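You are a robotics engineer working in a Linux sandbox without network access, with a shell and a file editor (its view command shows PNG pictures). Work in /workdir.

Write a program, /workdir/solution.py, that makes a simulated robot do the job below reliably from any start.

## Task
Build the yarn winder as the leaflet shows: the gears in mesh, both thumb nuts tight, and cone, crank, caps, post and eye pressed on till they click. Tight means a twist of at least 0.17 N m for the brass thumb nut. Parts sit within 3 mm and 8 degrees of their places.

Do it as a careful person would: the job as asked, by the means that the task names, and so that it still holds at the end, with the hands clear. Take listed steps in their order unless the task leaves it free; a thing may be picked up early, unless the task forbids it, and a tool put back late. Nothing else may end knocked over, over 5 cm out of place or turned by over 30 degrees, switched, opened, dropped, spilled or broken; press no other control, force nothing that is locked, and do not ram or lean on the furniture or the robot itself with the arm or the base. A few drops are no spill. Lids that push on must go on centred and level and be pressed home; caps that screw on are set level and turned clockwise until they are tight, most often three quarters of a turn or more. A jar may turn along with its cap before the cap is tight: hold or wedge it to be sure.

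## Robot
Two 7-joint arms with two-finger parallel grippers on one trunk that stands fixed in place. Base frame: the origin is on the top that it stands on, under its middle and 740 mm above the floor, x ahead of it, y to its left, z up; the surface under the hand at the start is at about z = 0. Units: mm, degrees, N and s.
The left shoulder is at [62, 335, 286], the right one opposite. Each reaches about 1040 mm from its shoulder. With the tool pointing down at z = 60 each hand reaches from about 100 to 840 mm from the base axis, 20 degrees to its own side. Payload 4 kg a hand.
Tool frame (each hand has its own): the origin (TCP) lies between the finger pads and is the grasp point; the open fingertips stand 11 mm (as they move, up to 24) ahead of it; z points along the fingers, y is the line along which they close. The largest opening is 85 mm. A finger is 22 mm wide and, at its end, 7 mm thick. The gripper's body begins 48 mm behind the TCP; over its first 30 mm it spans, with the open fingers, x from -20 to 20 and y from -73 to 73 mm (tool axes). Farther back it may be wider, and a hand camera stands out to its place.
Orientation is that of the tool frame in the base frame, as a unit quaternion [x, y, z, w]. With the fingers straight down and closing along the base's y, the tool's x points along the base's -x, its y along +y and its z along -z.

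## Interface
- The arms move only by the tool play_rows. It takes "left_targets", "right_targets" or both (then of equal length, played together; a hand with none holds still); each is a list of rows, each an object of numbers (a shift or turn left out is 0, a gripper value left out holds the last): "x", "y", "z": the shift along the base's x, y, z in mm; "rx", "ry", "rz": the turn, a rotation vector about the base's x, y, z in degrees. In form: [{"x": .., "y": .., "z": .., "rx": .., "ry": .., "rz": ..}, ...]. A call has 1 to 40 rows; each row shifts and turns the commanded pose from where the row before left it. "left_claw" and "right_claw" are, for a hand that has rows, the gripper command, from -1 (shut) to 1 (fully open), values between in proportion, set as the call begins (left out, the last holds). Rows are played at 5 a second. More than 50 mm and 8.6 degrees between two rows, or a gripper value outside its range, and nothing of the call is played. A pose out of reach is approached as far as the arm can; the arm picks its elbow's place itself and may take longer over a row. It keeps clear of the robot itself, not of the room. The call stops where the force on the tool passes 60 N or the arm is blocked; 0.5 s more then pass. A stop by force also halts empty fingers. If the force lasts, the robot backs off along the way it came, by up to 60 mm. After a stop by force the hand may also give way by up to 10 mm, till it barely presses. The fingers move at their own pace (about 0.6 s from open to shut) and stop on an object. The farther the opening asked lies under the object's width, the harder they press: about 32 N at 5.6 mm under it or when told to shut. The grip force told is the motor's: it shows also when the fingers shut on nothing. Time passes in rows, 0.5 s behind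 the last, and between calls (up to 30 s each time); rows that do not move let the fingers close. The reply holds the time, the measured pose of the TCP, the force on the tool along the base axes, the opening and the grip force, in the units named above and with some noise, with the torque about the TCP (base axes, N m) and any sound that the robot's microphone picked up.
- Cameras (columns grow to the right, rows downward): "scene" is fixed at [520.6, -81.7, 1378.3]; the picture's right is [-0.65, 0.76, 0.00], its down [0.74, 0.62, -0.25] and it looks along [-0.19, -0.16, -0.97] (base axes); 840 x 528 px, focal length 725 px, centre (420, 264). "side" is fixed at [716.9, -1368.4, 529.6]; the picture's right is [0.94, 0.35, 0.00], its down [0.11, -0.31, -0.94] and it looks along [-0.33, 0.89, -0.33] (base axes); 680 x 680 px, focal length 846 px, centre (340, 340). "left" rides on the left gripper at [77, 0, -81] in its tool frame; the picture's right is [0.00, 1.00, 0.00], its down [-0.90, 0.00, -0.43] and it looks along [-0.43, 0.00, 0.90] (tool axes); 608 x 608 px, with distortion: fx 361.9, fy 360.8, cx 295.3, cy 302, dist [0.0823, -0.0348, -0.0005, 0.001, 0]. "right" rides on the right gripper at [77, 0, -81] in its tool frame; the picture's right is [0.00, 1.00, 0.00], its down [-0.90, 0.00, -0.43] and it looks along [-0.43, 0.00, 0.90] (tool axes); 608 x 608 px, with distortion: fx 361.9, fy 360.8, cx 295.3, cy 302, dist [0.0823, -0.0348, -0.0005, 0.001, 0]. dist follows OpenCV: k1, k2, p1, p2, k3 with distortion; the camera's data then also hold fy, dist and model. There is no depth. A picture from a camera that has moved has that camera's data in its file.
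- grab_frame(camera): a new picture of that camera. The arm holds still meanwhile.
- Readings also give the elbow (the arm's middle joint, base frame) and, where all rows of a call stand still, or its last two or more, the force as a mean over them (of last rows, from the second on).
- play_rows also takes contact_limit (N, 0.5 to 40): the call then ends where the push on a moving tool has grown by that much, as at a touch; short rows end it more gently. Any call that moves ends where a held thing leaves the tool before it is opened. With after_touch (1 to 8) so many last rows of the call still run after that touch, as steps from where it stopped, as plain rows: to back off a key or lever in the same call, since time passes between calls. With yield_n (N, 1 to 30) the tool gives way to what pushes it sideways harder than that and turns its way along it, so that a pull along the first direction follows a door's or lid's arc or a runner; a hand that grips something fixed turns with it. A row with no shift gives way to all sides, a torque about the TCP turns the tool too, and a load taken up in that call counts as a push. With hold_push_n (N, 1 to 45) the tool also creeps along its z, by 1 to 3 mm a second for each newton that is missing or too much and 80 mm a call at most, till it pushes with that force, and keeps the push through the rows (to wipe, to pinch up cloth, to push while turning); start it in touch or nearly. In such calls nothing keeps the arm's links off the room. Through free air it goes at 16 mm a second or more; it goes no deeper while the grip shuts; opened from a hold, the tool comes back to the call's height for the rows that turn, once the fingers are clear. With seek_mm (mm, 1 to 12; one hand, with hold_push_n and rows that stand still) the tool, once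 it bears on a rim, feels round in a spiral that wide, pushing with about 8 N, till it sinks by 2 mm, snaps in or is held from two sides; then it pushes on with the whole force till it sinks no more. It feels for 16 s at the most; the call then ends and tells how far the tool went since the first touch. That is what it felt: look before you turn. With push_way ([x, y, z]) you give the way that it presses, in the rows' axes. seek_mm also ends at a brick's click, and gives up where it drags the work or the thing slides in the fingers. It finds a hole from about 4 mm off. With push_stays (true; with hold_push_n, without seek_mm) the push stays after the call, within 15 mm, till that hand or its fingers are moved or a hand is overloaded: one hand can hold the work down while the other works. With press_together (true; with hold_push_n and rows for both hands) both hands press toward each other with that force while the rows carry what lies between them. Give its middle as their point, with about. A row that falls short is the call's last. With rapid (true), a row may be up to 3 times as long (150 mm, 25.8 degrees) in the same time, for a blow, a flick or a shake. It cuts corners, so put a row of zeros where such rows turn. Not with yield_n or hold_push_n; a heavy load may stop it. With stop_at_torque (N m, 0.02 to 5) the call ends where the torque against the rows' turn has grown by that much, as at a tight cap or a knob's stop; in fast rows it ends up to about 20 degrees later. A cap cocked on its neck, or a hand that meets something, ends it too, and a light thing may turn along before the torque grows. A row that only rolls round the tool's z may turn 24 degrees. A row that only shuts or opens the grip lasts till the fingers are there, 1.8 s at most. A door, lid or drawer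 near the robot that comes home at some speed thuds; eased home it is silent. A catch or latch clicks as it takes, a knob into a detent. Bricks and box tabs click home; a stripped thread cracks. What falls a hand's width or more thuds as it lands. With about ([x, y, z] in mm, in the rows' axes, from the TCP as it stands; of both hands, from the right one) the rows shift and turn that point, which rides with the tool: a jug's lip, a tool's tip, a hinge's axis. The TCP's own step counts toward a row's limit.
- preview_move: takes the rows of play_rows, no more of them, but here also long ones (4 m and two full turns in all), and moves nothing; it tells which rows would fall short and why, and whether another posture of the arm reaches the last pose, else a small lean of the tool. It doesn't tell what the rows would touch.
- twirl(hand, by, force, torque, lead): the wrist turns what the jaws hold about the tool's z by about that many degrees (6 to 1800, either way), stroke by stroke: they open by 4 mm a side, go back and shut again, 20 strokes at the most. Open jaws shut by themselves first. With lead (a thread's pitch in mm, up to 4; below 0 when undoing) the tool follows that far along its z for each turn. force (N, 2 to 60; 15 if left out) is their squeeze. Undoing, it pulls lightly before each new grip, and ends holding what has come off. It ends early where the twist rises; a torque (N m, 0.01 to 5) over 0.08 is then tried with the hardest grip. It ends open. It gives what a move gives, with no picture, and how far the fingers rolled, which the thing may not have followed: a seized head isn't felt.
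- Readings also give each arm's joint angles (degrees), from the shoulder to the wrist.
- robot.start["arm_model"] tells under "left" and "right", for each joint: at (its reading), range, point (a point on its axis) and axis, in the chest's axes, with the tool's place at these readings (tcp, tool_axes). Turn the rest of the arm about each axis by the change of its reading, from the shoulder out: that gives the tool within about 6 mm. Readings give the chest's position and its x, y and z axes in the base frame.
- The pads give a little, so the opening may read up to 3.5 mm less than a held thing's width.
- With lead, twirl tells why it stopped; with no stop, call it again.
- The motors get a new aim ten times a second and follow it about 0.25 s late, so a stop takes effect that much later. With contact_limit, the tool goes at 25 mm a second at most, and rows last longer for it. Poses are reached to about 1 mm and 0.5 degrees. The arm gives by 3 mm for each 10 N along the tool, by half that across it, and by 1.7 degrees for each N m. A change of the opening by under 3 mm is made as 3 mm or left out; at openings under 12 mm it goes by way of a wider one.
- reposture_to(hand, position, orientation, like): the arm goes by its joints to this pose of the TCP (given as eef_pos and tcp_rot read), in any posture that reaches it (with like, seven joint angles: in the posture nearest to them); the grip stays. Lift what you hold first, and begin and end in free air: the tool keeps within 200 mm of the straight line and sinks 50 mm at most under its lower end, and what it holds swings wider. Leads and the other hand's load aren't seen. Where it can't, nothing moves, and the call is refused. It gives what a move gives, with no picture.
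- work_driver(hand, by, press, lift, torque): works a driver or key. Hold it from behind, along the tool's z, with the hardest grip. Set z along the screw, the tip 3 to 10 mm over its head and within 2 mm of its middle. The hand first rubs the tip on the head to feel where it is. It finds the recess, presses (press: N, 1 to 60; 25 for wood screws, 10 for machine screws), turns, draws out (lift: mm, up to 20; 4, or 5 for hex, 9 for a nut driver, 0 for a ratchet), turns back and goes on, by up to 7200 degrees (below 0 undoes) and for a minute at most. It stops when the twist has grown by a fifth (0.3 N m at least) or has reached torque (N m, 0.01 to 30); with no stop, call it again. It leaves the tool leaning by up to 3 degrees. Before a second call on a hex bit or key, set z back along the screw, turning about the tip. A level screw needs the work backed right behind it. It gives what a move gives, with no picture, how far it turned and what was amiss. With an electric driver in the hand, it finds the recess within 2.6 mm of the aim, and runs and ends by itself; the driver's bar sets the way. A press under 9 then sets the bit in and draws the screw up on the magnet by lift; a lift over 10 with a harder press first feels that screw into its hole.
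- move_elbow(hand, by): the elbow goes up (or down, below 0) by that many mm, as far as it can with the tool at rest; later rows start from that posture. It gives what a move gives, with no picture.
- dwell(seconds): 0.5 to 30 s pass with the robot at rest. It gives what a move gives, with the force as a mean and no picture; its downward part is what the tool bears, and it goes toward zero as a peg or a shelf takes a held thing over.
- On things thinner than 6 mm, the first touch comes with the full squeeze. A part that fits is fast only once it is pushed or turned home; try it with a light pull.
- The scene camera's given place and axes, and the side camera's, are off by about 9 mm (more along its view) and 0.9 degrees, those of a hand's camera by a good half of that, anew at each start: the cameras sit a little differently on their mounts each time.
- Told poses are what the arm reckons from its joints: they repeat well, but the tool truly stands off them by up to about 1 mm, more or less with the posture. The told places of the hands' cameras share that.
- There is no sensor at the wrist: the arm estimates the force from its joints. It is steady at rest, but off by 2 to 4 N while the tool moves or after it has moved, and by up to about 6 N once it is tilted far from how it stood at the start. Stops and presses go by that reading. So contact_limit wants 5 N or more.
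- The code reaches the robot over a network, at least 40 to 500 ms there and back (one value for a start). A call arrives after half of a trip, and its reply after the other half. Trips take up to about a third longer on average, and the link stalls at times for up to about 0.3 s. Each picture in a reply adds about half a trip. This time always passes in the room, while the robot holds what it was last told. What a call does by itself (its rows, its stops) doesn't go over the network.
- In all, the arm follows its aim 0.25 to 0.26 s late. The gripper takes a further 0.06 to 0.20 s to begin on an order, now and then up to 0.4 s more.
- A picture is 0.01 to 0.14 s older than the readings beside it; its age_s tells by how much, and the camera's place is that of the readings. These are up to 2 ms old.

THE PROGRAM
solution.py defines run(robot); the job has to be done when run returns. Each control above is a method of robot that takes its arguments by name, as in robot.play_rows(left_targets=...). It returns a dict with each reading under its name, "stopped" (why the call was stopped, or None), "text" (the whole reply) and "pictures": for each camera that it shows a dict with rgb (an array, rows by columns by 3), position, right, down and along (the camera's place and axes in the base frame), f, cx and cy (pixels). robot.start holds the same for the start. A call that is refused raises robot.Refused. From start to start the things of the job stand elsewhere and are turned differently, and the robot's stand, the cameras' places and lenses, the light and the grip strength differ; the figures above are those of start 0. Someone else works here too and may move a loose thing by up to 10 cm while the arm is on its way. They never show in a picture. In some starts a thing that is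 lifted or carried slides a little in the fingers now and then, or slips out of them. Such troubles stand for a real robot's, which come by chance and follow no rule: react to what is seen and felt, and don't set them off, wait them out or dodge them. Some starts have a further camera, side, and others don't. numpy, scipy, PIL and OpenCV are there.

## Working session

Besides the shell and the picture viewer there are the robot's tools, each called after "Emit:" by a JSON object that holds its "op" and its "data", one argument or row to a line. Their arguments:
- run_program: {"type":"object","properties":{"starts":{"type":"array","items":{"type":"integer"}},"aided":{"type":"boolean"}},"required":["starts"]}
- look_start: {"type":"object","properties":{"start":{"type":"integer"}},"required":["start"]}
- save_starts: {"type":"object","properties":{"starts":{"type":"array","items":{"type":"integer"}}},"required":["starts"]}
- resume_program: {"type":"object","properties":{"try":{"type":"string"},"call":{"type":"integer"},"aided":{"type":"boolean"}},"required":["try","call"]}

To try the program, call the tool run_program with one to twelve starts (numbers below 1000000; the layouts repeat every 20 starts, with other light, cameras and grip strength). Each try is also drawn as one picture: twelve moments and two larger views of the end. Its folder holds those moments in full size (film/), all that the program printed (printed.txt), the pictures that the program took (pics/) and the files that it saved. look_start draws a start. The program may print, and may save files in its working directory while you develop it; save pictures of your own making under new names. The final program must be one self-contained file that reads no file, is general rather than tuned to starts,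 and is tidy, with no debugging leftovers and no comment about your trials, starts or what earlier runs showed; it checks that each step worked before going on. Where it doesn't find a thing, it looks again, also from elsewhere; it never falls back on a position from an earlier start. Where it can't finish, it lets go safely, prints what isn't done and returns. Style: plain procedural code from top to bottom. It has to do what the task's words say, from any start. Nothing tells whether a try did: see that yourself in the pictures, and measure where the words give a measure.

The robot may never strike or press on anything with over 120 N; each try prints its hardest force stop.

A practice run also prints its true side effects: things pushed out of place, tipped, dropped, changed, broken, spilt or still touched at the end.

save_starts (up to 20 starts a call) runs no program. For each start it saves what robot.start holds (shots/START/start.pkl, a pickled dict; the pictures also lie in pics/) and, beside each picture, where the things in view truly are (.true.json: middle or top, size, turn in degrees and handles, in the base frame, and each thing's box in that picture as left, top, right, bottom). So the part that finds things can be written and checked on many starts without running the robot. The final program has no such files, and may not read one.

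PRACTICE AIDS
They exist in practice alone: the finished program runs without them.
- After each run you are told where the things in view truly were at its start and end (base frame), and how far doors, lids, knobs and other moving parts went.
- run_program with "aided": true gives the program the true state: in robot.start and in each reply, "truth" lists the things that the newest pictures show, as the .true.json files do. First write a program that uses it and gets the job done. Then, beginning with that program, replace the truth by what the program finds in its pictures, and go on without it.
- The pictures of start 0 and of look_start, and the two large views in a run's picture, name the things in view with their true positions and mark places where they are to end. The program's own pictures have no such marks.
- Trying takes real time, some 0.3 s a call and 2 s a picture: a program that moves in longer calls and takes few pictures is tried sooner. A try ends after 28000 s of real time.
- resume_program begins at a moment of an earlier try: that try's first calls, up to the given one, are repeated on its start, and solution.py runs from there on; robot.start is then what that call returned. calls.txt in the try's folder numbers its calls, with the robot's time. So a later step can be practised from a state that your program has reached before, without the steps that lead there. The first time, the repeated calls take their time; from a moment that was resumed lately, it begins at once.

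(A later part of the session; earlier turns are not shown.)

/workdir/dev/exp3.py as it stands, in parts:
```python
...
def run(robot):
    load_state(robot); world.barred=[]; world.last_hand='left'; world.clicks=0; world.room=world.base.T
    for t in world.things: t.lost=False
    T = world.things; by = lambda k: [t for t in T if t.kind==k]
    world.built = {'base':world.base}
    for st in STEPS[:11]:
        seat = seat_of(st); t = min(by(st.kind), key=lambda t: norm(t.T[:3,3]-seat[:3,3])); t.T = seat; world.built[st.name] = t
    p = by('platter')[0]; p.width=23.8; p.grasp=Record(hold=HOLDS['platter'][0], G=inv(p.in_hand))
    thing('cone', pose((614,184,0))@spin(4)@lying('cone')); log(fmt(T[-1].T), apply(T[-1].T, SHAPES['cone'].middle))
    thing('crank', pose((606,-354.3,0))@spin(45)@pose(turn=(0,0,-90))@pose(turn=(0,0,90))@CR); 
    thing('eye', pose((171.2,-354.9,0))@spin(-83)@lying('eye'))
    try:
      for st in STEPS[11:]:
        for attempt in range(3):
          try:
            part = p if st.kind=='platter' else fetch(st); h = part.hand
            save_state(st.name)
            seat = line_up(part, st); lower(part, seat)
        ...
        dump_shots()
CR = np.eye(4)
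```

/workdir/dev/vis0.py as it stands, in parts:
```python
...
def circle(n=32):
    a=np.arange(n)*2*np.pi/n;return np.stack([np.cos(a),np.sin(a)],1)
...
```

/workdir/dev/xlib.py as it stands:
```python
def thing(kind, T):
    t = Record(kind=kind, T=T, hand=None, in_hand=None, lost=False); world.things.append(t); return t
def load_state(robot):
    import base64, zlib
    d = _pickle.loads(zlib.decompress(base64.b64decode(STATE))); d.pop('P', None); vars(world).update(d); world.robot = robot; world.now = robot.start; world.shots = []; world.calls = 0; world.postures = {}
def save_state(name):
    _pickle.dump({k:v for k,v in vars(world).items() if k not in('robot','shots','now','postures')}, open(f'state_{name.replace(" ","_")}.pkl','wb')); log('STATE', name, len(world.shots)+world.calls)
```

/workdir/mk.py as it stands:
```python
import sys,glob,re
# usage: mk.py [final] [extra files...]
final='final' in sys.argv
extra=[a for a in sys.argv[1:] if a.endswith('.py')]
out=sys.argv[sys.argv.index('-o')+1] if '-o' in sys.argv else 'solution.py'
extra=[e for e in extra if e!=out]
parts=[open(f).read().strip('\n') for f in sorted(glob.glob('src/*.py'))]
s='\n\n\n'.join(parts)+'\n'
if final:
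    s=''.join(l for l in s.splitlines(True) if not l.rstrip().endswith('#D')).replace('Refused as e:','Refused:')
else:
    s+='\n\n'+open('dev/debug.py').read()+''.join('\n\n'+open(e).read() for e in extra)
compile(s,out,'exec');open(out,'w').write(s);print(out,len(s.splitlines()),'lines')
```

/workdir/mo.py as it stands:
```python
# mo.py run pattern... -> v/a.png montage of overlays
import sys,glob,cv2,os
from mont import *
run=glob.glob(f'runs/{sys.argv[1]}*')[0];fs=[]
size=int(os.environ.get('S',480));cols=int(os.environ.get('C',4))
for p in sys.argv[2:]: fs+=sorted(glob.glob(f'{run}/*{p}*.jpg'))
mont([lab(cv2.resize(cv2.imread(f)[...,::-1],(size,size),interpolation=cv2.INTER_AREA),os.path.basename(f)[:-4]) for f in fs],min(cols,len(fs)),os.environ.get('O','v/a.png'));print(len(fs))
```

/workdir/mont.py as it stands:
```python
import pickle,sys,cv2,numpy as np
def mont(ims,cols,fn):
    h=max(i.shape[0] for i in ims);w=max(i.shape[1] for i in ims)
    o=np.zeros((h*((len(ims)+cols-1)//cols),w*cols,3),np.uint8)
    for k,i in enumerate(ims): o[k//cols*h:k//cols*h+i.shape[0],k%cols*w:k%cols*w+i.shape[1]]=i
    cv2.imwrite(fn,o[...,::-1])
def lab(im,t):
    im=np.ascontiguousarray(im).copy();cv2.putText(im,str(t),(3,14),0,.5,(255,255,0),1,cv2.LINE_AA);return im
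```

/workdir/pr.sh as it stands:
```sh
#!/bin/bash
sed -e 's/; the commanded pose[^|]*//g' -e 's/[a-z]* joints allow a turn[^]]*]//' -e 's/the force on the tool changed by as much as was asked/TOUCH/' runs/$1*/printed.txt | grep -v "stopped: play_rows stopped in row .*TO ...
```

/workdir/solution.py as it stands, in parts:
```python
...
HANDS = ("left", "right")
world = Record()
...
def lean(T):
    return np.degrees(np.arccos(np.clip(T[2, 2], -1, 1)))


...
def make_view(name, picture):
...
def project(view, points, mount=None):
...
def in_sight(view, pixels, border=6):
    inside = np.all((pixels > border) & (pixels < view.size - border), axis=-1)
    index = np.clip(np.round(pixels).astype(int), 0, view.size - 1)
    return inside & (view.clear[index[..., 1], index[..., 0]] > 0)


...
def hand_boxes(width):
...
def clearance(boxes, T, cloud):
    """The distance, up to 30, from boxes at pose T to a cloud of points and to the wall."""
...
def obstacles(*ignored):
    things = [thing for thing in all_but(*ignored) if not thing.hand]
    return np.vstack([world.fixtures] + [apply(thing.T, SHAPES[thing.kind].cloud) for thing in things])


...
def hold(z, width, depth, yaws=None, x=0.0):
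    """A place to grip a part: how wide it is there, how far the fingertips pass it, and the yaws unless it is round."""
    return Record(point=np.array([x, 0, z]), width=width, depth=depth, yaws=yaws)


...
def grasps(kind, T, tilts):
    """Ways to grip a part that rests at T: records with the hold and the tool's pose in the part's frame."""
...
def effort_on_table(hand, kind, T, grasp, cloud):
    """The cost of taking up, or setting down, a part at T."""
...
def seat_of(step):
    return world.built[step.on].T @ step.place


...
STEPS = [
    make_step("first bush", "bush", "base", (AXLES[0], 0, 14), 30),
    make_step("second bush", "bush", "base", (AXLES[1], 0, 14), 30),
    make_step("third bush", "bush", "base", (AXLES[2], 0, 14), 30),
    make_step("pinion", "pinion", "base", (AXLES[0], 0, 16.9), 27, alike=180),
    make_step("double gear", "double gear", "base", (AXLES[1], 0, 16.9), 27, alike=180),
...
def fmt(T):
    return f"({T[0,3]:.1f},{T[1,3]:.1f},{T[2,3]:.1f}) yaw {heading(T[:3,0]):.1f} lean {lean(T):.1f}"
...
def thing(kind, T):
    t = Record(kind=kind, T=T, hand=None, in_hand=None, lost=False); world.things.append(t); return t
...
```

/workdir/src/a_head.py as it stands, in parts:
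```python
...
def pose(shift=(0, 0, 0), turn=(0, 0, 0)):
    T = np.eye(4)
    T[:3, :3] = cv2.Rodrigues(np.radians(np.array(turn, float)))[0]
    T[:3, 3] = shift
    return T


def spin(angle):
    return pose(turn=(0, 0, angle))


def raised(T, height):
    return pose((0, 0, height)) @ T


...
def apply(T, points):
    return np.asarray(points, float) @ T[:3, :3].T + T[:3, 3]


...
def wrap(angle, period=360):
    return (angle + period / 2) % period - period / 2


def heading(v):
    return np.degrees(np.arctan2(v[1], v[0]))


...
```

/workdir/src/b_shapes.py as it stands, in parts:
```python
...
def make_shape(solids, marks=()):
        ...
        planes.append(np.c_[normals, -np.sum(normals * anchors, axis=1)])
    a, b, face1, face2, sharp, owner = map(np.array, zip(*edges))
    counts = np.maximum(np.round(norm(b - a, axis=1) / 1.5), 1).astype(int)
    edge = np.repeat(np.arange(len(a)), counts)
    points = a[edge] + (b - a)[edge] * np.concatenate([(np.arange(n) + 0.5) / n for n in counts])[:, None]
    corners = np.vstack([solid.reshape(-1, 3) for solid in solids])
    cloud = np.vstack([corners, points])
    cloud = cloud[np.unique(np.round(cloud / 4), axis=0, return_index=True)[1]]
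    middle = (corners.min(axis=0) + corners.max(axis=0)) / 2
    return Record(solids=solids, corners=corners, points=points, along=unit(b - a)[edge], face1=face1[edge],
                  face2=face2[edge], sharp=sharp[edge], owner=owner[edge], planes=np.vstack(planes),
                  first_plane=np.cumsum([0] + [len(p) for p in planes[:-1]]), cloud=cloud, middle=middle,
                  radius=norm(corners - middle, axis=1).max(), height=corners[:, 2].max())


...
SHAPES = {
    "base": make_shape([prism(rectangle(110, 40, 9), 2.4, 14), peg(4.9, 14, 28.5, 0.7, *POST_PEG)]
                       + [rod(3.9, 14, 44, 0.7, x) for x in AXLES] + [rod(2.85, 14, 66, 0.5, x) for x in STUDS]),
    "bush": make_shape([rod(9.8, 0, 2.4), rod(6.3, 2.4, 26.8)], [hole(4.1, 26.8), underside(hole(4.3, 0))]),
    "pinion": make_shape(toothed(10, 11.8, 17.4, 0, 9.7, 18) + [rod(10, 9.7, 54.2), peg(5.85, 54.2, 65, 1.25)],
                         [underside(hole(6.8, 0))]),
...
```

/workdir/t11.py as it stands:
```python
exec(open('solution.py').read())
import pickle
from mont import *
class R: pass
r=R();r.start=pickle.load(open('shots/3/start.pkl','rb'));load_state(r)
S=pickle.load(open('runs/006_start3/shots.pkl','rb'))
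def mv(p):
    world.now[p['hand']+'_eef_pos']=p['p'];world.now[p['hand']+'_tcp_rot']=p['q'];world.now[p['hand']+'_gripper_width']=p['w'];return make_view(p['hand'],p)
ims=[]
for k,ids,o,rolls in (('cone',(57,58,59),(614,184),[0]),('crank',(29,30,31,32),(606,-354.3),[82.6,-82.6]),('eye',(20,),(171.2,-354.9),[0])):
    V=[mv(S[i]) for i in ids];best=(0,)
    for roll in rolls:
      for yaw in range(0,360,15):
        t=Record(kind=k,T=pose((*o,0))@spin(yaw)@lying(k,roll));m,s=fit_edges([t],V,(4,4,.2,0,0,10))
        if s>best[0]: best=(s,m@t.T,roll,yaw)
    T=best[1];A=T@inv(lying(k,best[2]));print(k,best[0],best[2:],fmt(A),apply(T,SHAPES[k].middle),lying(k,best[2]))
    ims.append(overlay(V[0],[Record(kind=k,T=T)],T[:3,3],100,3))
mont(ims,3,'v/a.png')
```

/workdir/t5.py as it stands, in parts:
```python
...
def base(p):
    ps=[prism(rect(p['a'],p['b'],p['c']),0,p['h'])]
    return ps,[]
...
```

```bash
cd /workdir && cat > src/f_find.py <<'EOF'
# ---------------------------------------------------------------- finding things

def lying(kind, roll=0):
    """The pose in which a part rests on its side, with the side at this heading in its own frame up."""
    shape, T = SHAPES[kind], pose(turn=(0, -90, 0)) @ spin(-roll)
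    hull = cv2.convexHull(np.float32(apply(T, shape.corners)[:, [0, 2]]))[:, 0]
    after = np.roll(hull, -1, axis=0)
    weight_at = apply(T, shape.centroid)[0]
    under = (hull[:, 0] <= weight_at) != (after[:, 0] <= weight_at)
    run = (after - hull)[under][np.argmin((hull + after)[under, 1])]
    T = pose(turn=(0, wrap(heading(run), 180), 0)) @ T
    return raised(T, -apply(T, shape.corners)[:, 2].min())
EOF
python3 - <<'EOF'
s=open('/workdir/src/b_shapes.py').read()
s=s.replace("""    middle = (corners.min(axis=0) + corners.max(axis=0)) / 2
""","""    middle = (corners.min(axis=0) + corners.max(axis=0)) / 2
    volumes = [np.ptp(solid, axis=(0, 1)).prod() for solid in solids]
    centroid = np.average([solid.mean(axis=(0, 1)) for solid in solids], axis=0, weights=volumes)
""").replace("radius=norm(corners - middle, axis=1).max(), height","centroid=centroid, radius=norm(corners - middle, axis=1).max(), height")
open('/workdir/src/b_shapes.py','w').write(s)
EOF
python3 mk.py dev/xlib.py dev/state.py dev/exp3.py && python3 t11.py; python3 - <<'EOF'
import json,glob
for s in range(20):
    seen={}
    for f in glob.glob(f'/workdir/shots/{s}/pics/*.true.json'):
        for t in json.load(open(f))['things']:
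            if t['tilt'] or 'post' in t['name']: seen[t['name']]=(t['centre'][2],t['tilt'],t['foot_top_z'])
    print(s,seen)
EOF
```

```text
solution.py 1217 lines
cone 0.6815634974610737 (0, 0) (614.2,183.8,-0.2) yaw 2.1 lean 0.0 [575.58 182.44  16.83] [[-0.1   0.   -0.99  0.  ]
 [ 0.    1.    0.    0.  ]
 [ 0.99  0.   -0.1  20.95]
 [ 0.    0.    0.    1.  ]]
crank 0.30800176334993445 (82.6, 45) (605.6,-354.0,-0.1) yaw 44.0 lean 0.0 [ 599.78 -380.27   16.41] [[ 0.    0.   -1.    0.  ]
 [-0.99  0.13  0.    0.  ]
 [ 0.13  0.99  0.   14.58]
 [ 0.    0.    0.    1.  ]]
eye 0.4865202934796906 (0, 285) (170.7,-354.5,0.0) yaw -83.3 lean 0.0 [ 168.9  -338.97    7.04] [[ 0.  0. -1.  0.]
 [ 0.  1.  0.  0.]
 [ 1.  0.  0.  7.]
 [ 0.  0.  0.  1.]]
0 {'purple crank': (12.0, 90, [-5.0, 29.0]), 'white yarn cone': (17.0, 96, [-8.0, 42.0])}
1 {'purple crank': (12.0, 90, [-5.0, 29.0]), 'white yarn cone': (17.0, 96, [-8.0, 42.0])}
2 {'purple crank': (12.0, 90, [-5.0, 29.0]), 'white yarn cone': (17.0, 96, [-8.0, 42.0])}
3 {'purple crank': (12.0, 90, [-5.0, 29.0]), 'white yarn cone': (17.0, 96, [-8.0, 42.0])}
4 {'purple crank': (12.0, 90, [-5.0, 29.0]), 'white yarn cone': (17.0, 96, [-8.0, 42.0])}
5 {'purple crank': (12.0, 90, [-5.0, 29.0]), 'white yarn cone': (17.0, 96, [-8.0, 42.0])}
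6 {'purple crank': (12.0, 90, [-5.0, 29.0]), 'white yarn cone': (17.0, 96, [-8.0, 42.0])}
7 {'purple crank': (12.0, 90, [-5.0, 29.0]), 'white yarn cone': (17.0, 96, [-8.0, 42.0])}
8 {'purple crank': (12.0, 90, [-5.0, 29.0]), 'white yarn cone': (17.0, 96, [-8.0, 42.0])}
9 {'purple crank': (12.0, 90, [-5.0, 29.0]), 'white yarn cone': (17.0, 96, [-8.0, 42.0])}
10 {'purple crank': (12.0, 90, [-5.0, 29.0]), 'white yarn cone': (17.0, 96, [-8.0, 42.0])}
11 {'purple crank': (12.0, 90, [-5.0, 29.0]), 'white yarn cone': (17.0, 96, [-8.0, 42.0])}
12 {'purple crank': (12.0, 90, [-5.0, 29.0]), 'white yarn cone': (17.0, 96, [-8.0, 42.0])}
13 {'purple crank': (12.0, 90, [-5.0, 29.0]), 'white yarn cone': (17.0, 96, [-8.0, 42.0])}
14 {'purple crank': (12.0, 90, [-5.0, 29.0]), 'white yarn cone': (17.0, 96, [-8.0, 42.0])}
15 {'purple crank': (12.0, 90, [-5.0, 29.0]), 'white yarn cone': (17.0, 96, [-8.0, 42.0])}
16 {'purple crank': (12.0, 90, [-5.0, 29.0]), 'white yarn cone': (17.0, 96, [-8.0, 42.0])}
17 {'purple crank': (12.0, 90, [-5.0, 29.0]), 'white yarn cone': (17.0, 96, [-8.0, 42.0])}
18 {'purple crank': (12.0, 90, [-5.0, 29.0]), 'white yarn cone': (17.0, 96, [-8.0, 42.0])}
19 {'purple crank': (12.0, 90, [-5.0, 29.0]), 'white yarn cone': (17.0, 96, [-8.0, 42.0])}
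```

```bash
cd /workdir && sed -i 's/\[82.6,-82.6\]/[97.4,-97.4]/' t11.py && python3 t11.py | grep -A4 crank
```

```text
crank 0.7327229543294215 (97.4, 45) (605.9,-354.2,0.1) yaw 44.5 lean 0.0 [ 600.37 -380.56   11.38] [[-0.    0.   -1.    0.  ]
 [-0.99 -0.13  0.    0.  ]
 [-0.13  0.99  0.   13.19]
 [ 0.    0.    0.    1.  ]]
eye 0.4865202934796906 (0, 285) (170.7,-354.5,0.0) yaw -83.3 lean 0.0 [ 168.9  -338.97    7.04] [[ 0.  0. -1.  0.]
```

View /workdir/v/a.png

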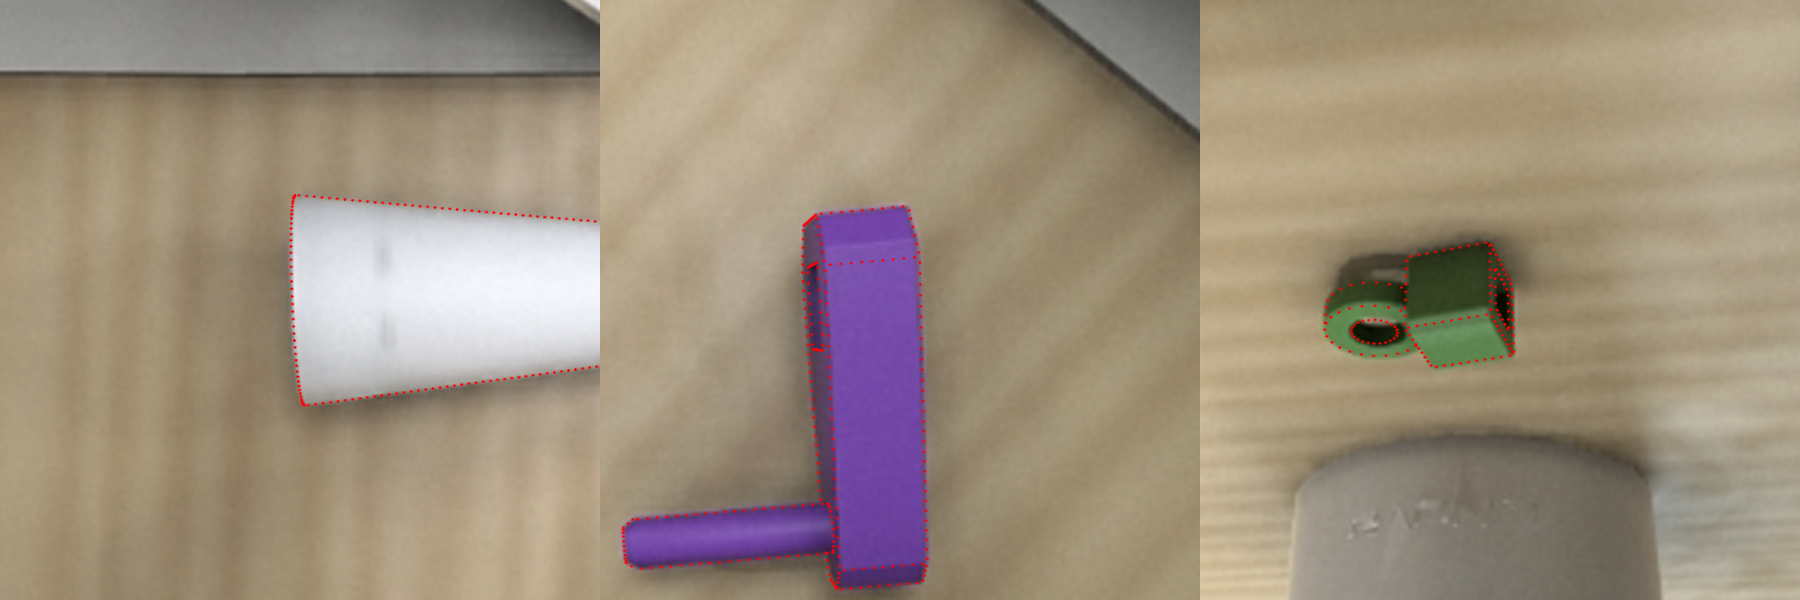

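```bash
cd /workdir && python3 - <<'EOF'
s=open('dev/exp3.py').read()
s=s.replace("pose((614,184,0))@spin(4)@lying('cone')","pose((614.2,183.8,0))@spin(2.1)@lying('cone')")
s=s.replace("pose((606,-354.3,0))@spin(45)@pose(turn=(0,0,-90))@pose(turn=(0,0,90))@CR","pose((605.9,-354.2,0))@spin(44.5)@lying('crank',97.4)")
s=s.replace("CR = np.eye(4)\n","")
open('dev/exp3.py','w').write(s)
EOF
python3 mk.py dev/xlib.py dev/state.py dev/exp3.py; python3 - <<'EOF'
import pickle
exec(open('/workdir/solution.py').read())
class R: pass
r=R();r.start=pickle.load(open('/workdir/shots/3/start.pkl','rb'));load_state(r)
for t in world.things: print(t.kind, fmt(t.T), t.hand)
print(world.fixtures.shape, world.wall)
EOF
```

```text
solution.py 1216 lines
base (369.8,-104.5,-0.1) yaw -90.3 lean 0.0 None
bush (370.0,-73.5,13.9) yaw -90.3 lean 0.0 None
bush (369.8,-112.5,13.9) yaw -90.3 lean 0.0 None
bush (369.5,-154.5,13.9) yaw -90.3 lean 0.0 None
pinion (369.5,-73.5,17.0) yaw 89.5 lean 0.0 None
double gear (369.2,-112.2,17.8) yaw 90.7 lean 0.0 None
drive gear (369.4,-154.4,17.1) yaw 89.5 lean 0.0 None
spacer (370.2,-42.5,13.9) yaw -90.3 lean 0.0 None
spacer (369.3,-196.5,13.9) yaw -90.3 lean 0.0 None
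bridge (369.7,-119.5,45.9) yaw -90.3 lean 0.0 None
grip (202.0,-174.0,0.0) yaw 0.0 lean 0.0 None
platter (477.3,268.4,50.1) yaw -122.6 lean 0.1 left
nut (370.9,-40.6,51.9) yaw -90.3 lean 0.0 None
nut (369.3,-196.5,53.9) yaw -90.3 lean 0.0 None
end cap (431.0,-447.0,0.0) yaw 0.0 lean 0.0 None
green cap (329.0,47.0,0.0) yaw 0.0 lean 0.0 None
post (499.9,196.0,0.0) yaw 62.0 lean 0.0 None
(682, 3) [ -1.   -0.   -0.  720.6]
```

Emit:
{"op": "resume_program", "data": {
  "try": "014_start3",
  "call": 326,
  "aided": true
}}

```text
start 3: the program crashed; ended at 823 s after 31 calls; force stops 0; side effects: none; picture: runs/015_start3/film.png
truly, at the start (base frame, mm): brass bush middle [447.0, 6.0, 14.0], turned 105.0 degrees; brass bush middle [332.0, 182.0, 14.0], turned 28.0 degrees; brass bush middle [222.0, 84.0, 14.0], turned -12.0 degrees; blue pinion middle [464.0, 102.0, 33.0], turned 129.0 degrees; white double gear middle [157.0, 109.0, 19.0], turned 161.0 degrees; green drive gear middle [346.0, -354.0, 33.0], turned -4.0 degrees; black spacer middle [175.0, -10.0, 16.0], turned -176.0 degrees; black spacer middle [339.0, -452.0, 16.0], turned -48.0 degrees; grey bridge plate middle [486.0, -115.0, 16.0], turned -90.0 degrees; white crank grip middle [202.0, -174.0, 12.0], turned -114.0 degrees; blue platter middle [410.0, 222.0, 14.0], turned -130.0 degrees; brass thumb nut middle [501.0, -447.0, 7.0], turned -179.0 degrees; brass thumb nut middle [437.0, -289.0, 7.0], turned 140.0 degrees; purple crank middle [600.0, -381.0, 12.0], turned -45.0 degrees; black end cap middle [431.0, -447.0, 7.0], turned 44.0 degrees; white yarn cone middle [575.0, 181.0, 17.0], turned -178.0 degrees
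truly, at the end (base frame, mm): blue pinion middle [370.0, -71.0, 50.0], turned 62.0 degrees; white double gear middle [369.0, -110.0, 36.0], turned 102.0 degrees; green drive gear middle [369.0, -152.0, 50.0], turned 85.0 degrees; black spacer middle [369.0, -194.0, 30.0], turned -139.0 degrees; grey bridge plate middle [370.0, -116.0, 50.0], turned -91.0 degrees; white crank grip middle [202.0, -174.0, 12.0], turned -114.0 degrees; blue platter middle [370.0, -71.0, 86.0], turned -116.0 degrees; brass thumb nut middle [370.0, -40.0, 61.0], turned -81.0 degrees; brass thumb nut middle [368.0, -194.0, 61.0], turned 62.0 degrees; purple crank middle [600.0, -381.0, 12.0], turned -45.0 degrees; black end cap middle [431.0, -447.0, 7.0], turned 44.0 degrees; white yarn cone middle [575.0, 181.0, 17.0], turned -178.0 degrees; green cone cap middle [329.0, 46.0, 8.0], turned 146.0 degrees; grey guide post middle [499.0, 194.0, 51.0], turned -118.0 degrees; green yarn eye middle [169.0, -339.0, 8.0], turned 97.0 degrees; winder base middle [369.0, -102.0, 33.0], turned -91.0 degrees
[0.28, -0.43, -0.02] w 23.7 g 33.2  [('blue pinion', 87.0), ('blue platter', -73.0)]
[810s c12 p7] roll [ -0.02  -1.88  11.04  -0.14   0.08 -59.9 ] F [-1.0, -0.5, 4.3] M [0.16, -0.27, -0.06] w 23.7 g 32.8  [('blue pinion', 87.0), ('blue platter', -83.0)]
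[812s c13 p8] roll [  0.37  -2.12   9.44   0.23   0.11 -70.05] F [0.0, -0.2, 0.7] M [0.01, -0.15, -0.08] w 23.7 g 32.6  [('blue pinion', 87.0), ('blue platter', -93.0)]
[813s c14 p9] roll [  0.38  -1.77   8.94   0.37   0.12 -79.76] F [-0.9, 0.1, 2.8] M [0.17, -0.4, 0.08] w 23.7 g 32.8  [('blue pinion', 84.0), ('blue platter', -103.0)]
[815s c15 p10] roll [  0.27  -1.96   8.94   0.     0.07 -89.94] F [-0.3, -1.1, 4.3] M [0.39, -0.18, -0.08] w 23.7 g 32.6  [('blue pinion', 74.0), ('blue platter', -113.0)]
[817s c16 p11] roll [  0.45  -2.21   8.84   0.01   0.06 -99.78] F [-0.8, 0.7, 4.3] M [0.23, -0.19, -0.03] w 23.7 g 32.9  [('blue pinion', 64.0), ('blue platter', -123.0)]
[819s c17 p11] push 10 {} [  0.51  -2.46   8.55   0.03  -0.07 -99.78] F [-0.81, 1.62, 8.46] M [0.27, -0.2, 0.0] w 23.7 g 33.0 
[822s c19 p12] winder [0.   0.65 0.25 0.   0.   0.03] 0.50
[822s c19 p12] check [ 0.29  0.57  0.95  0.    0.   -0.78] 0.6651561423066813 [{'name': 'blue platter', 'centre': [370.0, -71.0, 86.0], 'size': [56.0, 56.0, 27.0], 'yaw': -116.0, 'tilt': 0, 'foot_top_z': [72.0, 99.0]}]
[822s c19 p12] SETBACK no hand can get at the cone
[822s c19 p12] SETBACK no hand can get at the cone
[822s c19 p12] SETBACK no hand can get at the cone
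Traceback (most recent call last):
  File "solution.py", line 1197, in run
    part = p if st.kind=='platter' else fetch(st); h = part.hand
                                        ~~~~~^^^^
  File "solution.py", line 1032, in fetch
    plans = [direct_plan(step, part, part.T, seat_costs) + (part,) for part in parts]
             ~~~~~~~~~~~^^^^^^^^^^^^^^^^^^^^^^^^^^^^^^^^
  File "solution.py", line 892, in direct_plan
    seat_costs[key] = best_seat(hand, step, grasp.G, grasp.hold.width, cloud)[0]
                      ~~~~~~~~~^^^^^^^^^^^^^^^^^^^^^^^^^^^^^^^^^^^^^^^^^^^^^^
  File "solution.py", line 863, in best_seat
    seat = seat_of(step)
  File "solution.py", line 858, in seat_of
    return world.built[step.on].T @ step.place
           ~~~~~~~~~~~^^^^^^^^^
KeyError: 'cone'
```

```bash
cd /workdir && ./pr.sh 015 | head -40; S=630 C=3 python3 mo.py 015 o
```

```text
[781s c0 p0] (614.2,183.8,20.9) yaw -177.9 lean 95.7 [575.57 182.38  17.05]
[781s c0 p0] STATE platter 0
[794s c4 p1] in hand platter tight [ 0.09  0.12  0.03  0.01 -0.01  0.29] 0.13 loose [ 2.7  -0.7  -2.53  0.15 -1.75 -0.02] 0.45 used [ 2.07 -0.72  0.16  0.14 -0.04 -0.77] 0.63
[794s c4 p1] winder [ 0.45  3.35 -0.1   0.    0.   -0.29] 0.51
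[798s c5 p1] hover [ 0.3  -0.89 14.05 -0.17 -0.12  0.08] F [-0.7, -1.2, 0.0] M [0.13, -0.27, 0.0] w 23.7 g 33.0
[799s c6 p1] lower [ 0.58 -0.58 10.95 -0.16 -0.23  0.08] F [-1.6, -0.1, 1.8] M [0.09, -0.34, -0.04] w 23.7 g 32.5 
[800s c7 p2] roll [ 0.72 -0.41 11.05 -0.15 -0.24 -9.81] F [-0.5, -1.5, 2.7] M [0.31, -0.12, -0.08] w 23.7 g 33.1  [('blue pinion', 89.0), ('blue platter', -33.0)]
[802s c8 p3] roll [  0.05  -1.26  11.05  -0.15  -0.13 -19.78] F [0.1, -1.0, 3.6] M [0.34, -0.04, 0.09] w 23.7 g 32.5  [('blue pinion', 88.0), ('blue platter', -43.0)]
[804s c9 p4] roll [ -0.07  -1.39  11.04  -0.27  -0.03 -29.8 ] F [-0.7, -1.4, 3.9] M [0.31, -0.18, 0.0] w 23.7 g 32.7  [('blue pinion', 88.0), ('blue platter', -53.0)]
[806s c10 p5] roll [  0.06  -1.34  11.04  -0.27   0.08 -39.83] F [-1.3, -3.0, 3.5] M [0.33, -0.15, -0.06] w 23.7 g 32.2  [('blue pinion', 88.0), ('blue platter', -63.0)]
[808s c11 p6] roll [  0.05  -1.63  11.04  -0.15   0.09 -50.06] F [-2.1, -1.9, 3.9] M [0.28, -0.43, -0.02] w 23.7 g 33.2  [('blue pinion', 87.0), ('blue platter', -73.0)]
[810s c12 p7] roll [ -0.02  -1.88  11.04  -0.14   0.08 -59.9 ] F [-1.0, -0.5, 4.3] M [0.16, -0.27, -0.06] w 23.7 g 32.8  [('blue pinion', 87.0), ('blue platter', -83.0)]
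[812s c13 p8] roll [  0.37  -2.12   9.44   0.23   0.11 -70.05] F [0.0, -0.2, 0.7] M [0.01, -0.15, -0.08] w 23.7 g 32.6  [('blue pinion', 87.0), ('blue platter', -93.0)]
[813s c14 p9] roll [  0.38  -1.77   8.94   0.37   0.12 -79.76] F [-0.9, 0.1, 2.8] M [0.17, -0.4, 0.08] w 23.7 g 32.8  [('blue pinion', 84.0), ('blue platter', -103.0)]
[815s c15 p10] roll [  0.27  -1.96   8.94   0.     0.07 -89.94] F [-0.3, -1.1, 4.3] M [0.39, -0.18, -0.08] w 23.7 g 32.6  [('blue pinion', 74.0), ('blue platter', -113.0)]
[817s c16 p11] roll [  0.45  -2.21   8.84   0.01   0.06 -99.78] F [-0.8, 0.7, 4.3] M [0.23, -0.19, -0.03] w 23.7 g 32.9  [('blue pinion', 64.0), ('blue platter', -123.0)]
[819s c17 p11] push 10 {} [  0.51  -2.46   8.55   0.03  -0.07 -99.78] F [-0.81, 1.62, 8.46] M [0.27, -0.2, 0.0] w 23.7 g 33.0 
[822s c19 p12] winder [0.   0.65 0.25 0.   0.   0.03] 0.50
[822s c19 p12] check [ 0.29  0.57  0.95  0.    0.   -0.78] 0.6651561423066813 [{'name': 'blue platter', 'centre': [370.0, -71.0, 86.0], 'size': [56.0, 56.0, 27.0], 'yaw': -116.0, 'tilt': 0, 'foot_top_z': [72.0, 99.0]}]
[822s c19 p12] SETBACK no hand can get at the cone
[822s c19 p12] SETBACK no hand can get at the cone
[822s c19 p12] SETBACK no hand can get at the cone
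Traceback (most recent call last):
  File "solution.py", line 1197, in run
    part = p if st.kind=='platter' else fetch(st); h = part.hand
                                        ~~~~~^^^^
  File "solution.py", line 1032, in fetch
    plans = [direct_plan(step, part, part.T, seat_costs) + (part,) for part in parts]
             ~~~~~~~~~~~^^^^^^^^^^^^^^^^^^^^^^^^^^^^^^^^
  File "solution.py", line 892, in direct_plan
    seat_costs[key] = best_seat(hand, step, grasp.G, grasp.hold.width, cloud)[0]
                      ~~~~~~~~~^^^^^^^^^^^^^^^^^^^^^^^^^^^^^^^^^^^^^^^^^^^^^^
  File "solution.py", line 863, in best_seat
    seat = seat_of(step)
  File "solution.py", line 858, in seat_of
    return world.built[step.on].T @ step.place
2
```

View /workdir/v/a.png

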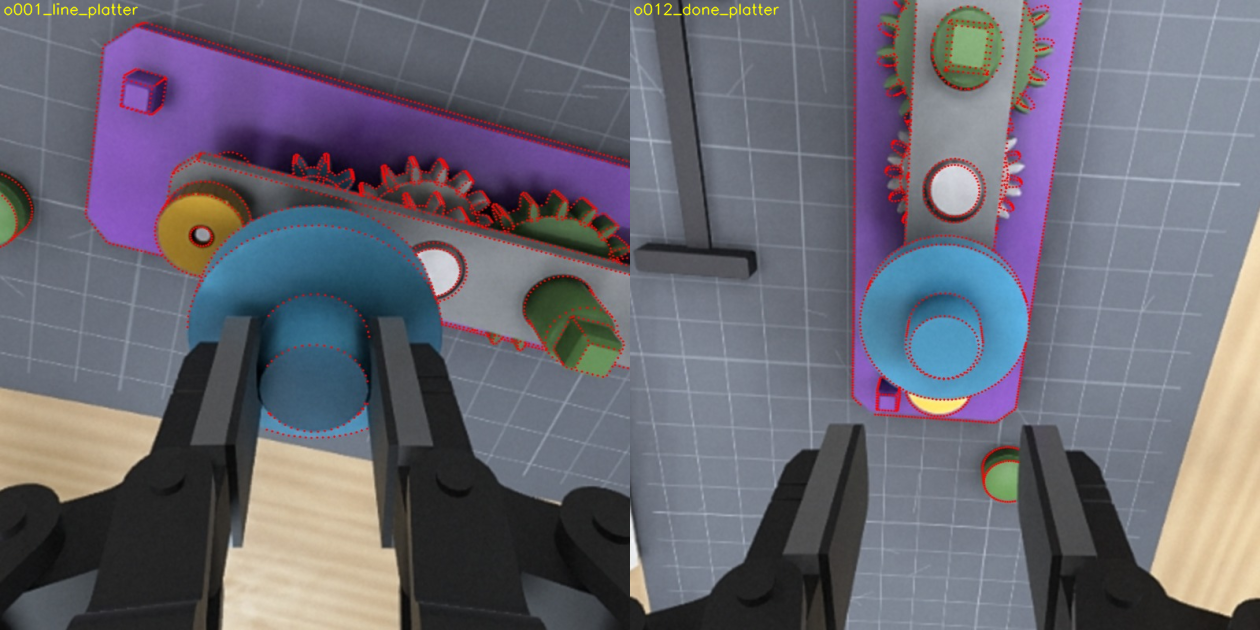

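```bash
cd /workdir && cat > t12.py <<'EOF'
exec(open('solution.py').read())
import pickle,time
class R: pass
r=R();r.start=pickle.load(open('shots/3/start.pkl','rb'));load_state(r);world.barred=[]; world.last_hand='left'; world.clicks=0; world.room=world.base.T
T = world.things; by = lambda k: [t for t in T if t.kind==k]
world.built = {'base':world.base}
for st in STEPS[:12]:
    seat = seat_of(st); t = min(by(st.kind), key=lambda t: norm(t.T[:3,3]-seat[:3,3])); t.T = seat; t.hand=None; world.built[st.name] = t
part=thing('cone', pose((614.2,183.8,0))@spin(2.1)@lying('cone'))
cloud=obstacles(part)
print(world.fixtures.min(0),world.fixtures.max(0))
for g in grasps('cone',part.T,range(-180,180,15)):
    Tg=part.T@g.G; own=apply(part.T,SHAPES['cone'].cloud)
    print(g.tilt,round(lean(Tg)),Tg[:3,3],Tg[:3,0],'own',[round(clearance(hand_boxes(g.hold.width+gap),Tg,own),1) for gap in (4,14)],'room',round(clearance(hand_boxes(g.hold.width+14),Tg,cloud),1),[round(effort_on_table(h,'cone',part.T,g,cloud),1) for h in HANDS])
EOF
python3 t12.py
```

```text
[ 528.6 -323.5    0. ] [663.6 126.5 265. ]
-150 126 [576.97 182.43  24.93] [-0.58 -0.02  0.81] own [np.float64(-178.8), np.float64(-178.8)] room -178.8 [inf, inf]
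-135 141 [574.22 182.33  27.85] [-0.77 -0.03  0.63] own [np.float64(-121.5), np.float64(-121.5)] room -121.5 [inf, inf]
-120 156 [570.8  182.21  29.97] [-0.91 -0.03  0.41] own [np.float64(-45.4), np.float64(-45.4)] room -45.4 [inf, inf]
-105 171 [566.96 182.07  31.13] [-0.99 -0.04  0.16] own [np.float64(1.7), np.float64(6.7)] room 0.0 [inf, inf]
-90 174 [562.94 181.92  31.25] [-0.99 -0.04 -0.1 ] own [np.float64(1.7), np.float64(6.7)] room 0.0 [inf, inf]
-75 159 [559.04 181.78  30.33] [-0.93 -0.03 -0.35] own [np.float64(1.7), np.float64(6.7)] room 0.0 [inf, inf]
-60 144 [555.5  181.65  28.43] [-0.81 -0.03 -0.58] own [np.float64(1.7), np.float64(6.7)] room 0.0 [inf, inf]
-45 129 [553.42 181.57  31.44] [-0.63 -0.02 -0.77] own [np.float64(2.1), np.float64(7.3)] room 0.0 [inf, inf]
45 129 [552.58 181.54  25.67] [0.63 0.02 0.77] own [np.float64(1.7), np.float64(6.8)] room 0.0 [inf, inf]
60 144 [555.5  181.65  28.43] [0.81 0.03 0.58] own [np.float64(1.7), np.float64(6.7)] room 0.0 [inf, inf]
75 159 [559.04 181.78  30.33] [0.93 0.03 0.35] own [np.float64(1.7), np.float64(6.7)] room 0.0 [inf, inf]
90 174 [562.94 181.92  31.25] [0.99 0.04 0.1 ] own [np.float64(1.7), np.float64(6.7)] room 0.0 [inf, inf]
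105 171 [566.96 182.07  31.13] [ 0.99  0.04 -0.16] own [np.float64(1.7), np.float64(6.7)] room 0.0 [inf, inf]
120 156 [570.8  182.21  29.97] [ 0.91  0.03 -0.41] own [np.float64(-45.4), np.float64(-45.4)] room -45.4 [inf, inf]
135 141 [574.22 182.33  27.85] [ 0.77  0.03 -0.63] own [np.float64(-121.5), np.float64(-121.5)] room -121.5 [inf, inf]
```

```bash
cd /workdir && cat > t13.py <<'EOF'
exec(open('solution.py').read())
import pickle
from mont import *
class R: pass
r=R();r.start=pickle.load(open('shots/3/start.pkl','rb'));load_state(r)
S=pickle.load(open('runs/006_start3/shots.pkl','rb'))
def mv(p):
    world.now[p['hand']+'_eef_pos']=p['p'];world.now[p['hand']+'_tcp_rot']=p['q'];world.now[p['hand']+'_gripper_width']=p['w'];return make_view(p['hand'],p)
ims=[]
V=[mv(S[i]) for i in (57,58,59)]+[make_view(n,r.start['pictures'][n]) for n in ('scene','side')]
for v in V:
    im=v.rgb.copy()
    for p in project(v,world.fixtures): cv2.circle(im,tuple(np.round(p).astype(int)),1,(255,0,0),-1)
    o=np.zeros((680,840,3),np.uint8);o[:im.shape[0],:im.shape[1]]=im;ims.append(o)
mont(ims,3,'v/a.png')
EOF
python3 t13.py
```

```text
(no output)
```

View /workdir/v/a.png

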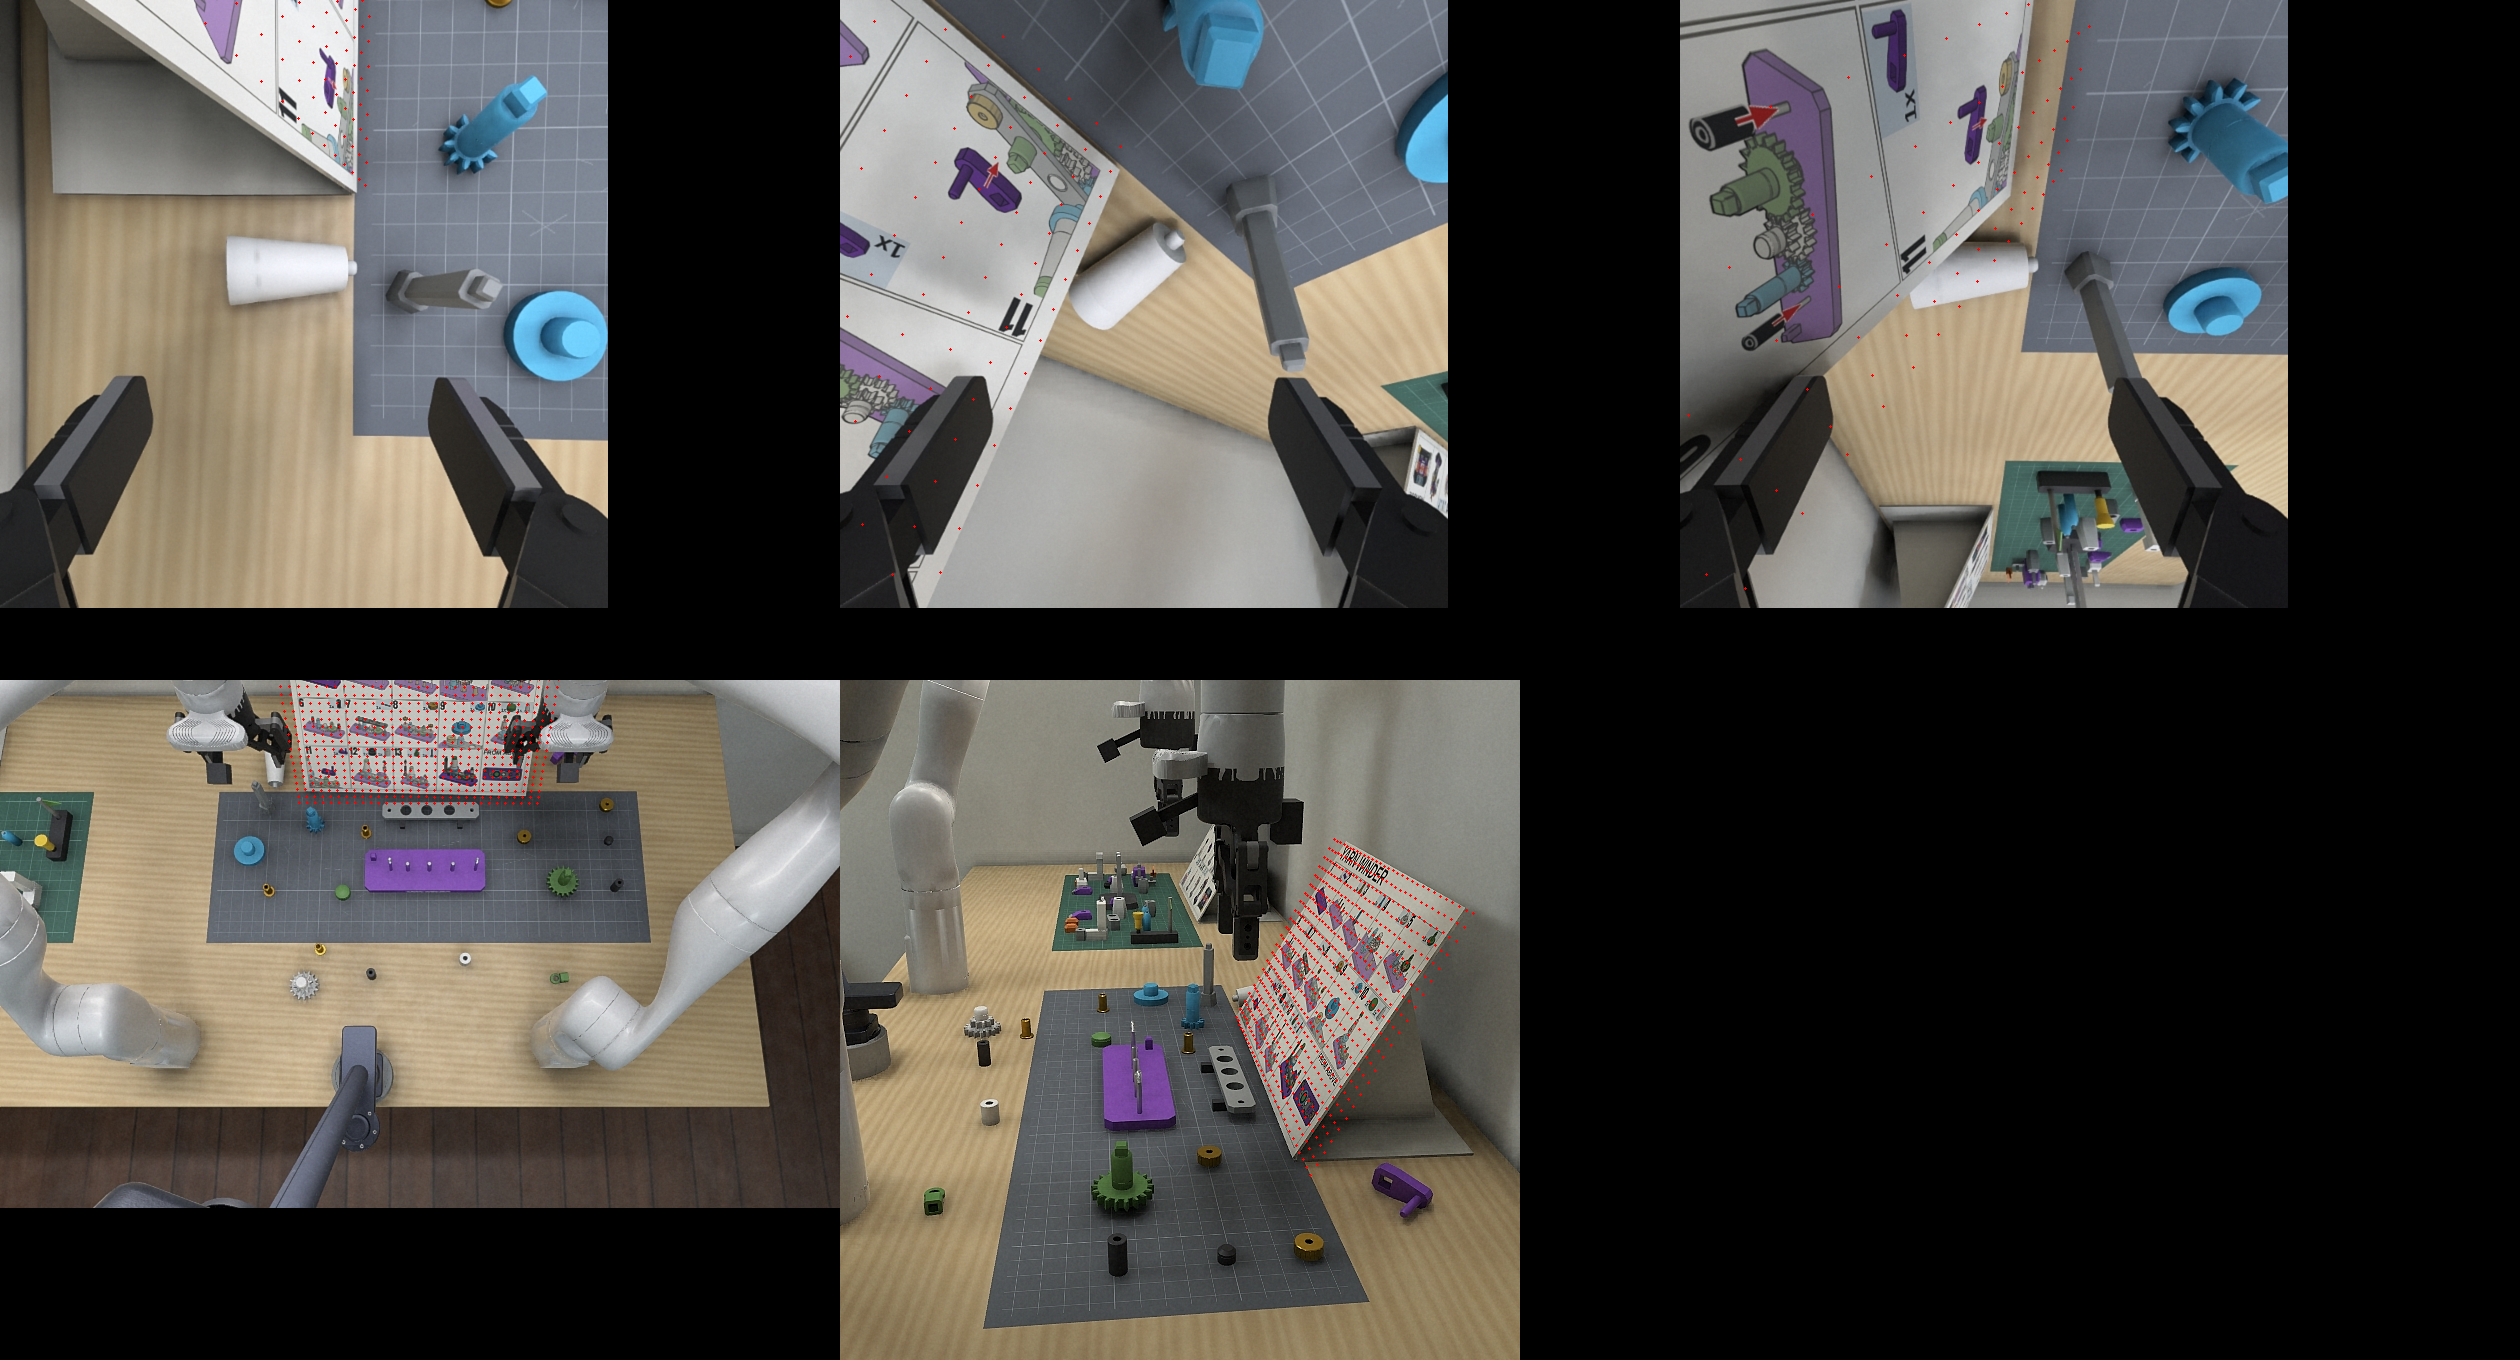

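```bash
cd /workdir && cat > t13.py <<'EOF'
exec(open('solution.py').read())
import pickle
from mont import *
class R: pass
r=R();r.start=pickle.load(open('shots/3/start.pkl','rb'));load_state(r)
S=pickle.load(open('runs/006_start3/shots.pkl','rb'))
def mv(p):
    world.now[p['hand']+'_eef_pos']=p['p'];world.now[p['hand']+'_tcp_rot']=p['q'];world.now[p['hand']+'_gripper_width']=p['w'];return make_view(p['hand'],p)
V=[mv(s) for s in S]
ims=[]
for i,v in enumerate(V):
    px=project(v,world.fixtures); n=in_sight(v,px).sum()
    if n>60: ims.append(lab(cv2.resize(v.rgb,(400,400)),f'{i} {n}'))
mont(ims,6,'v/a.png')
EOF
python3 t13.py
```

```text
(no output)
```

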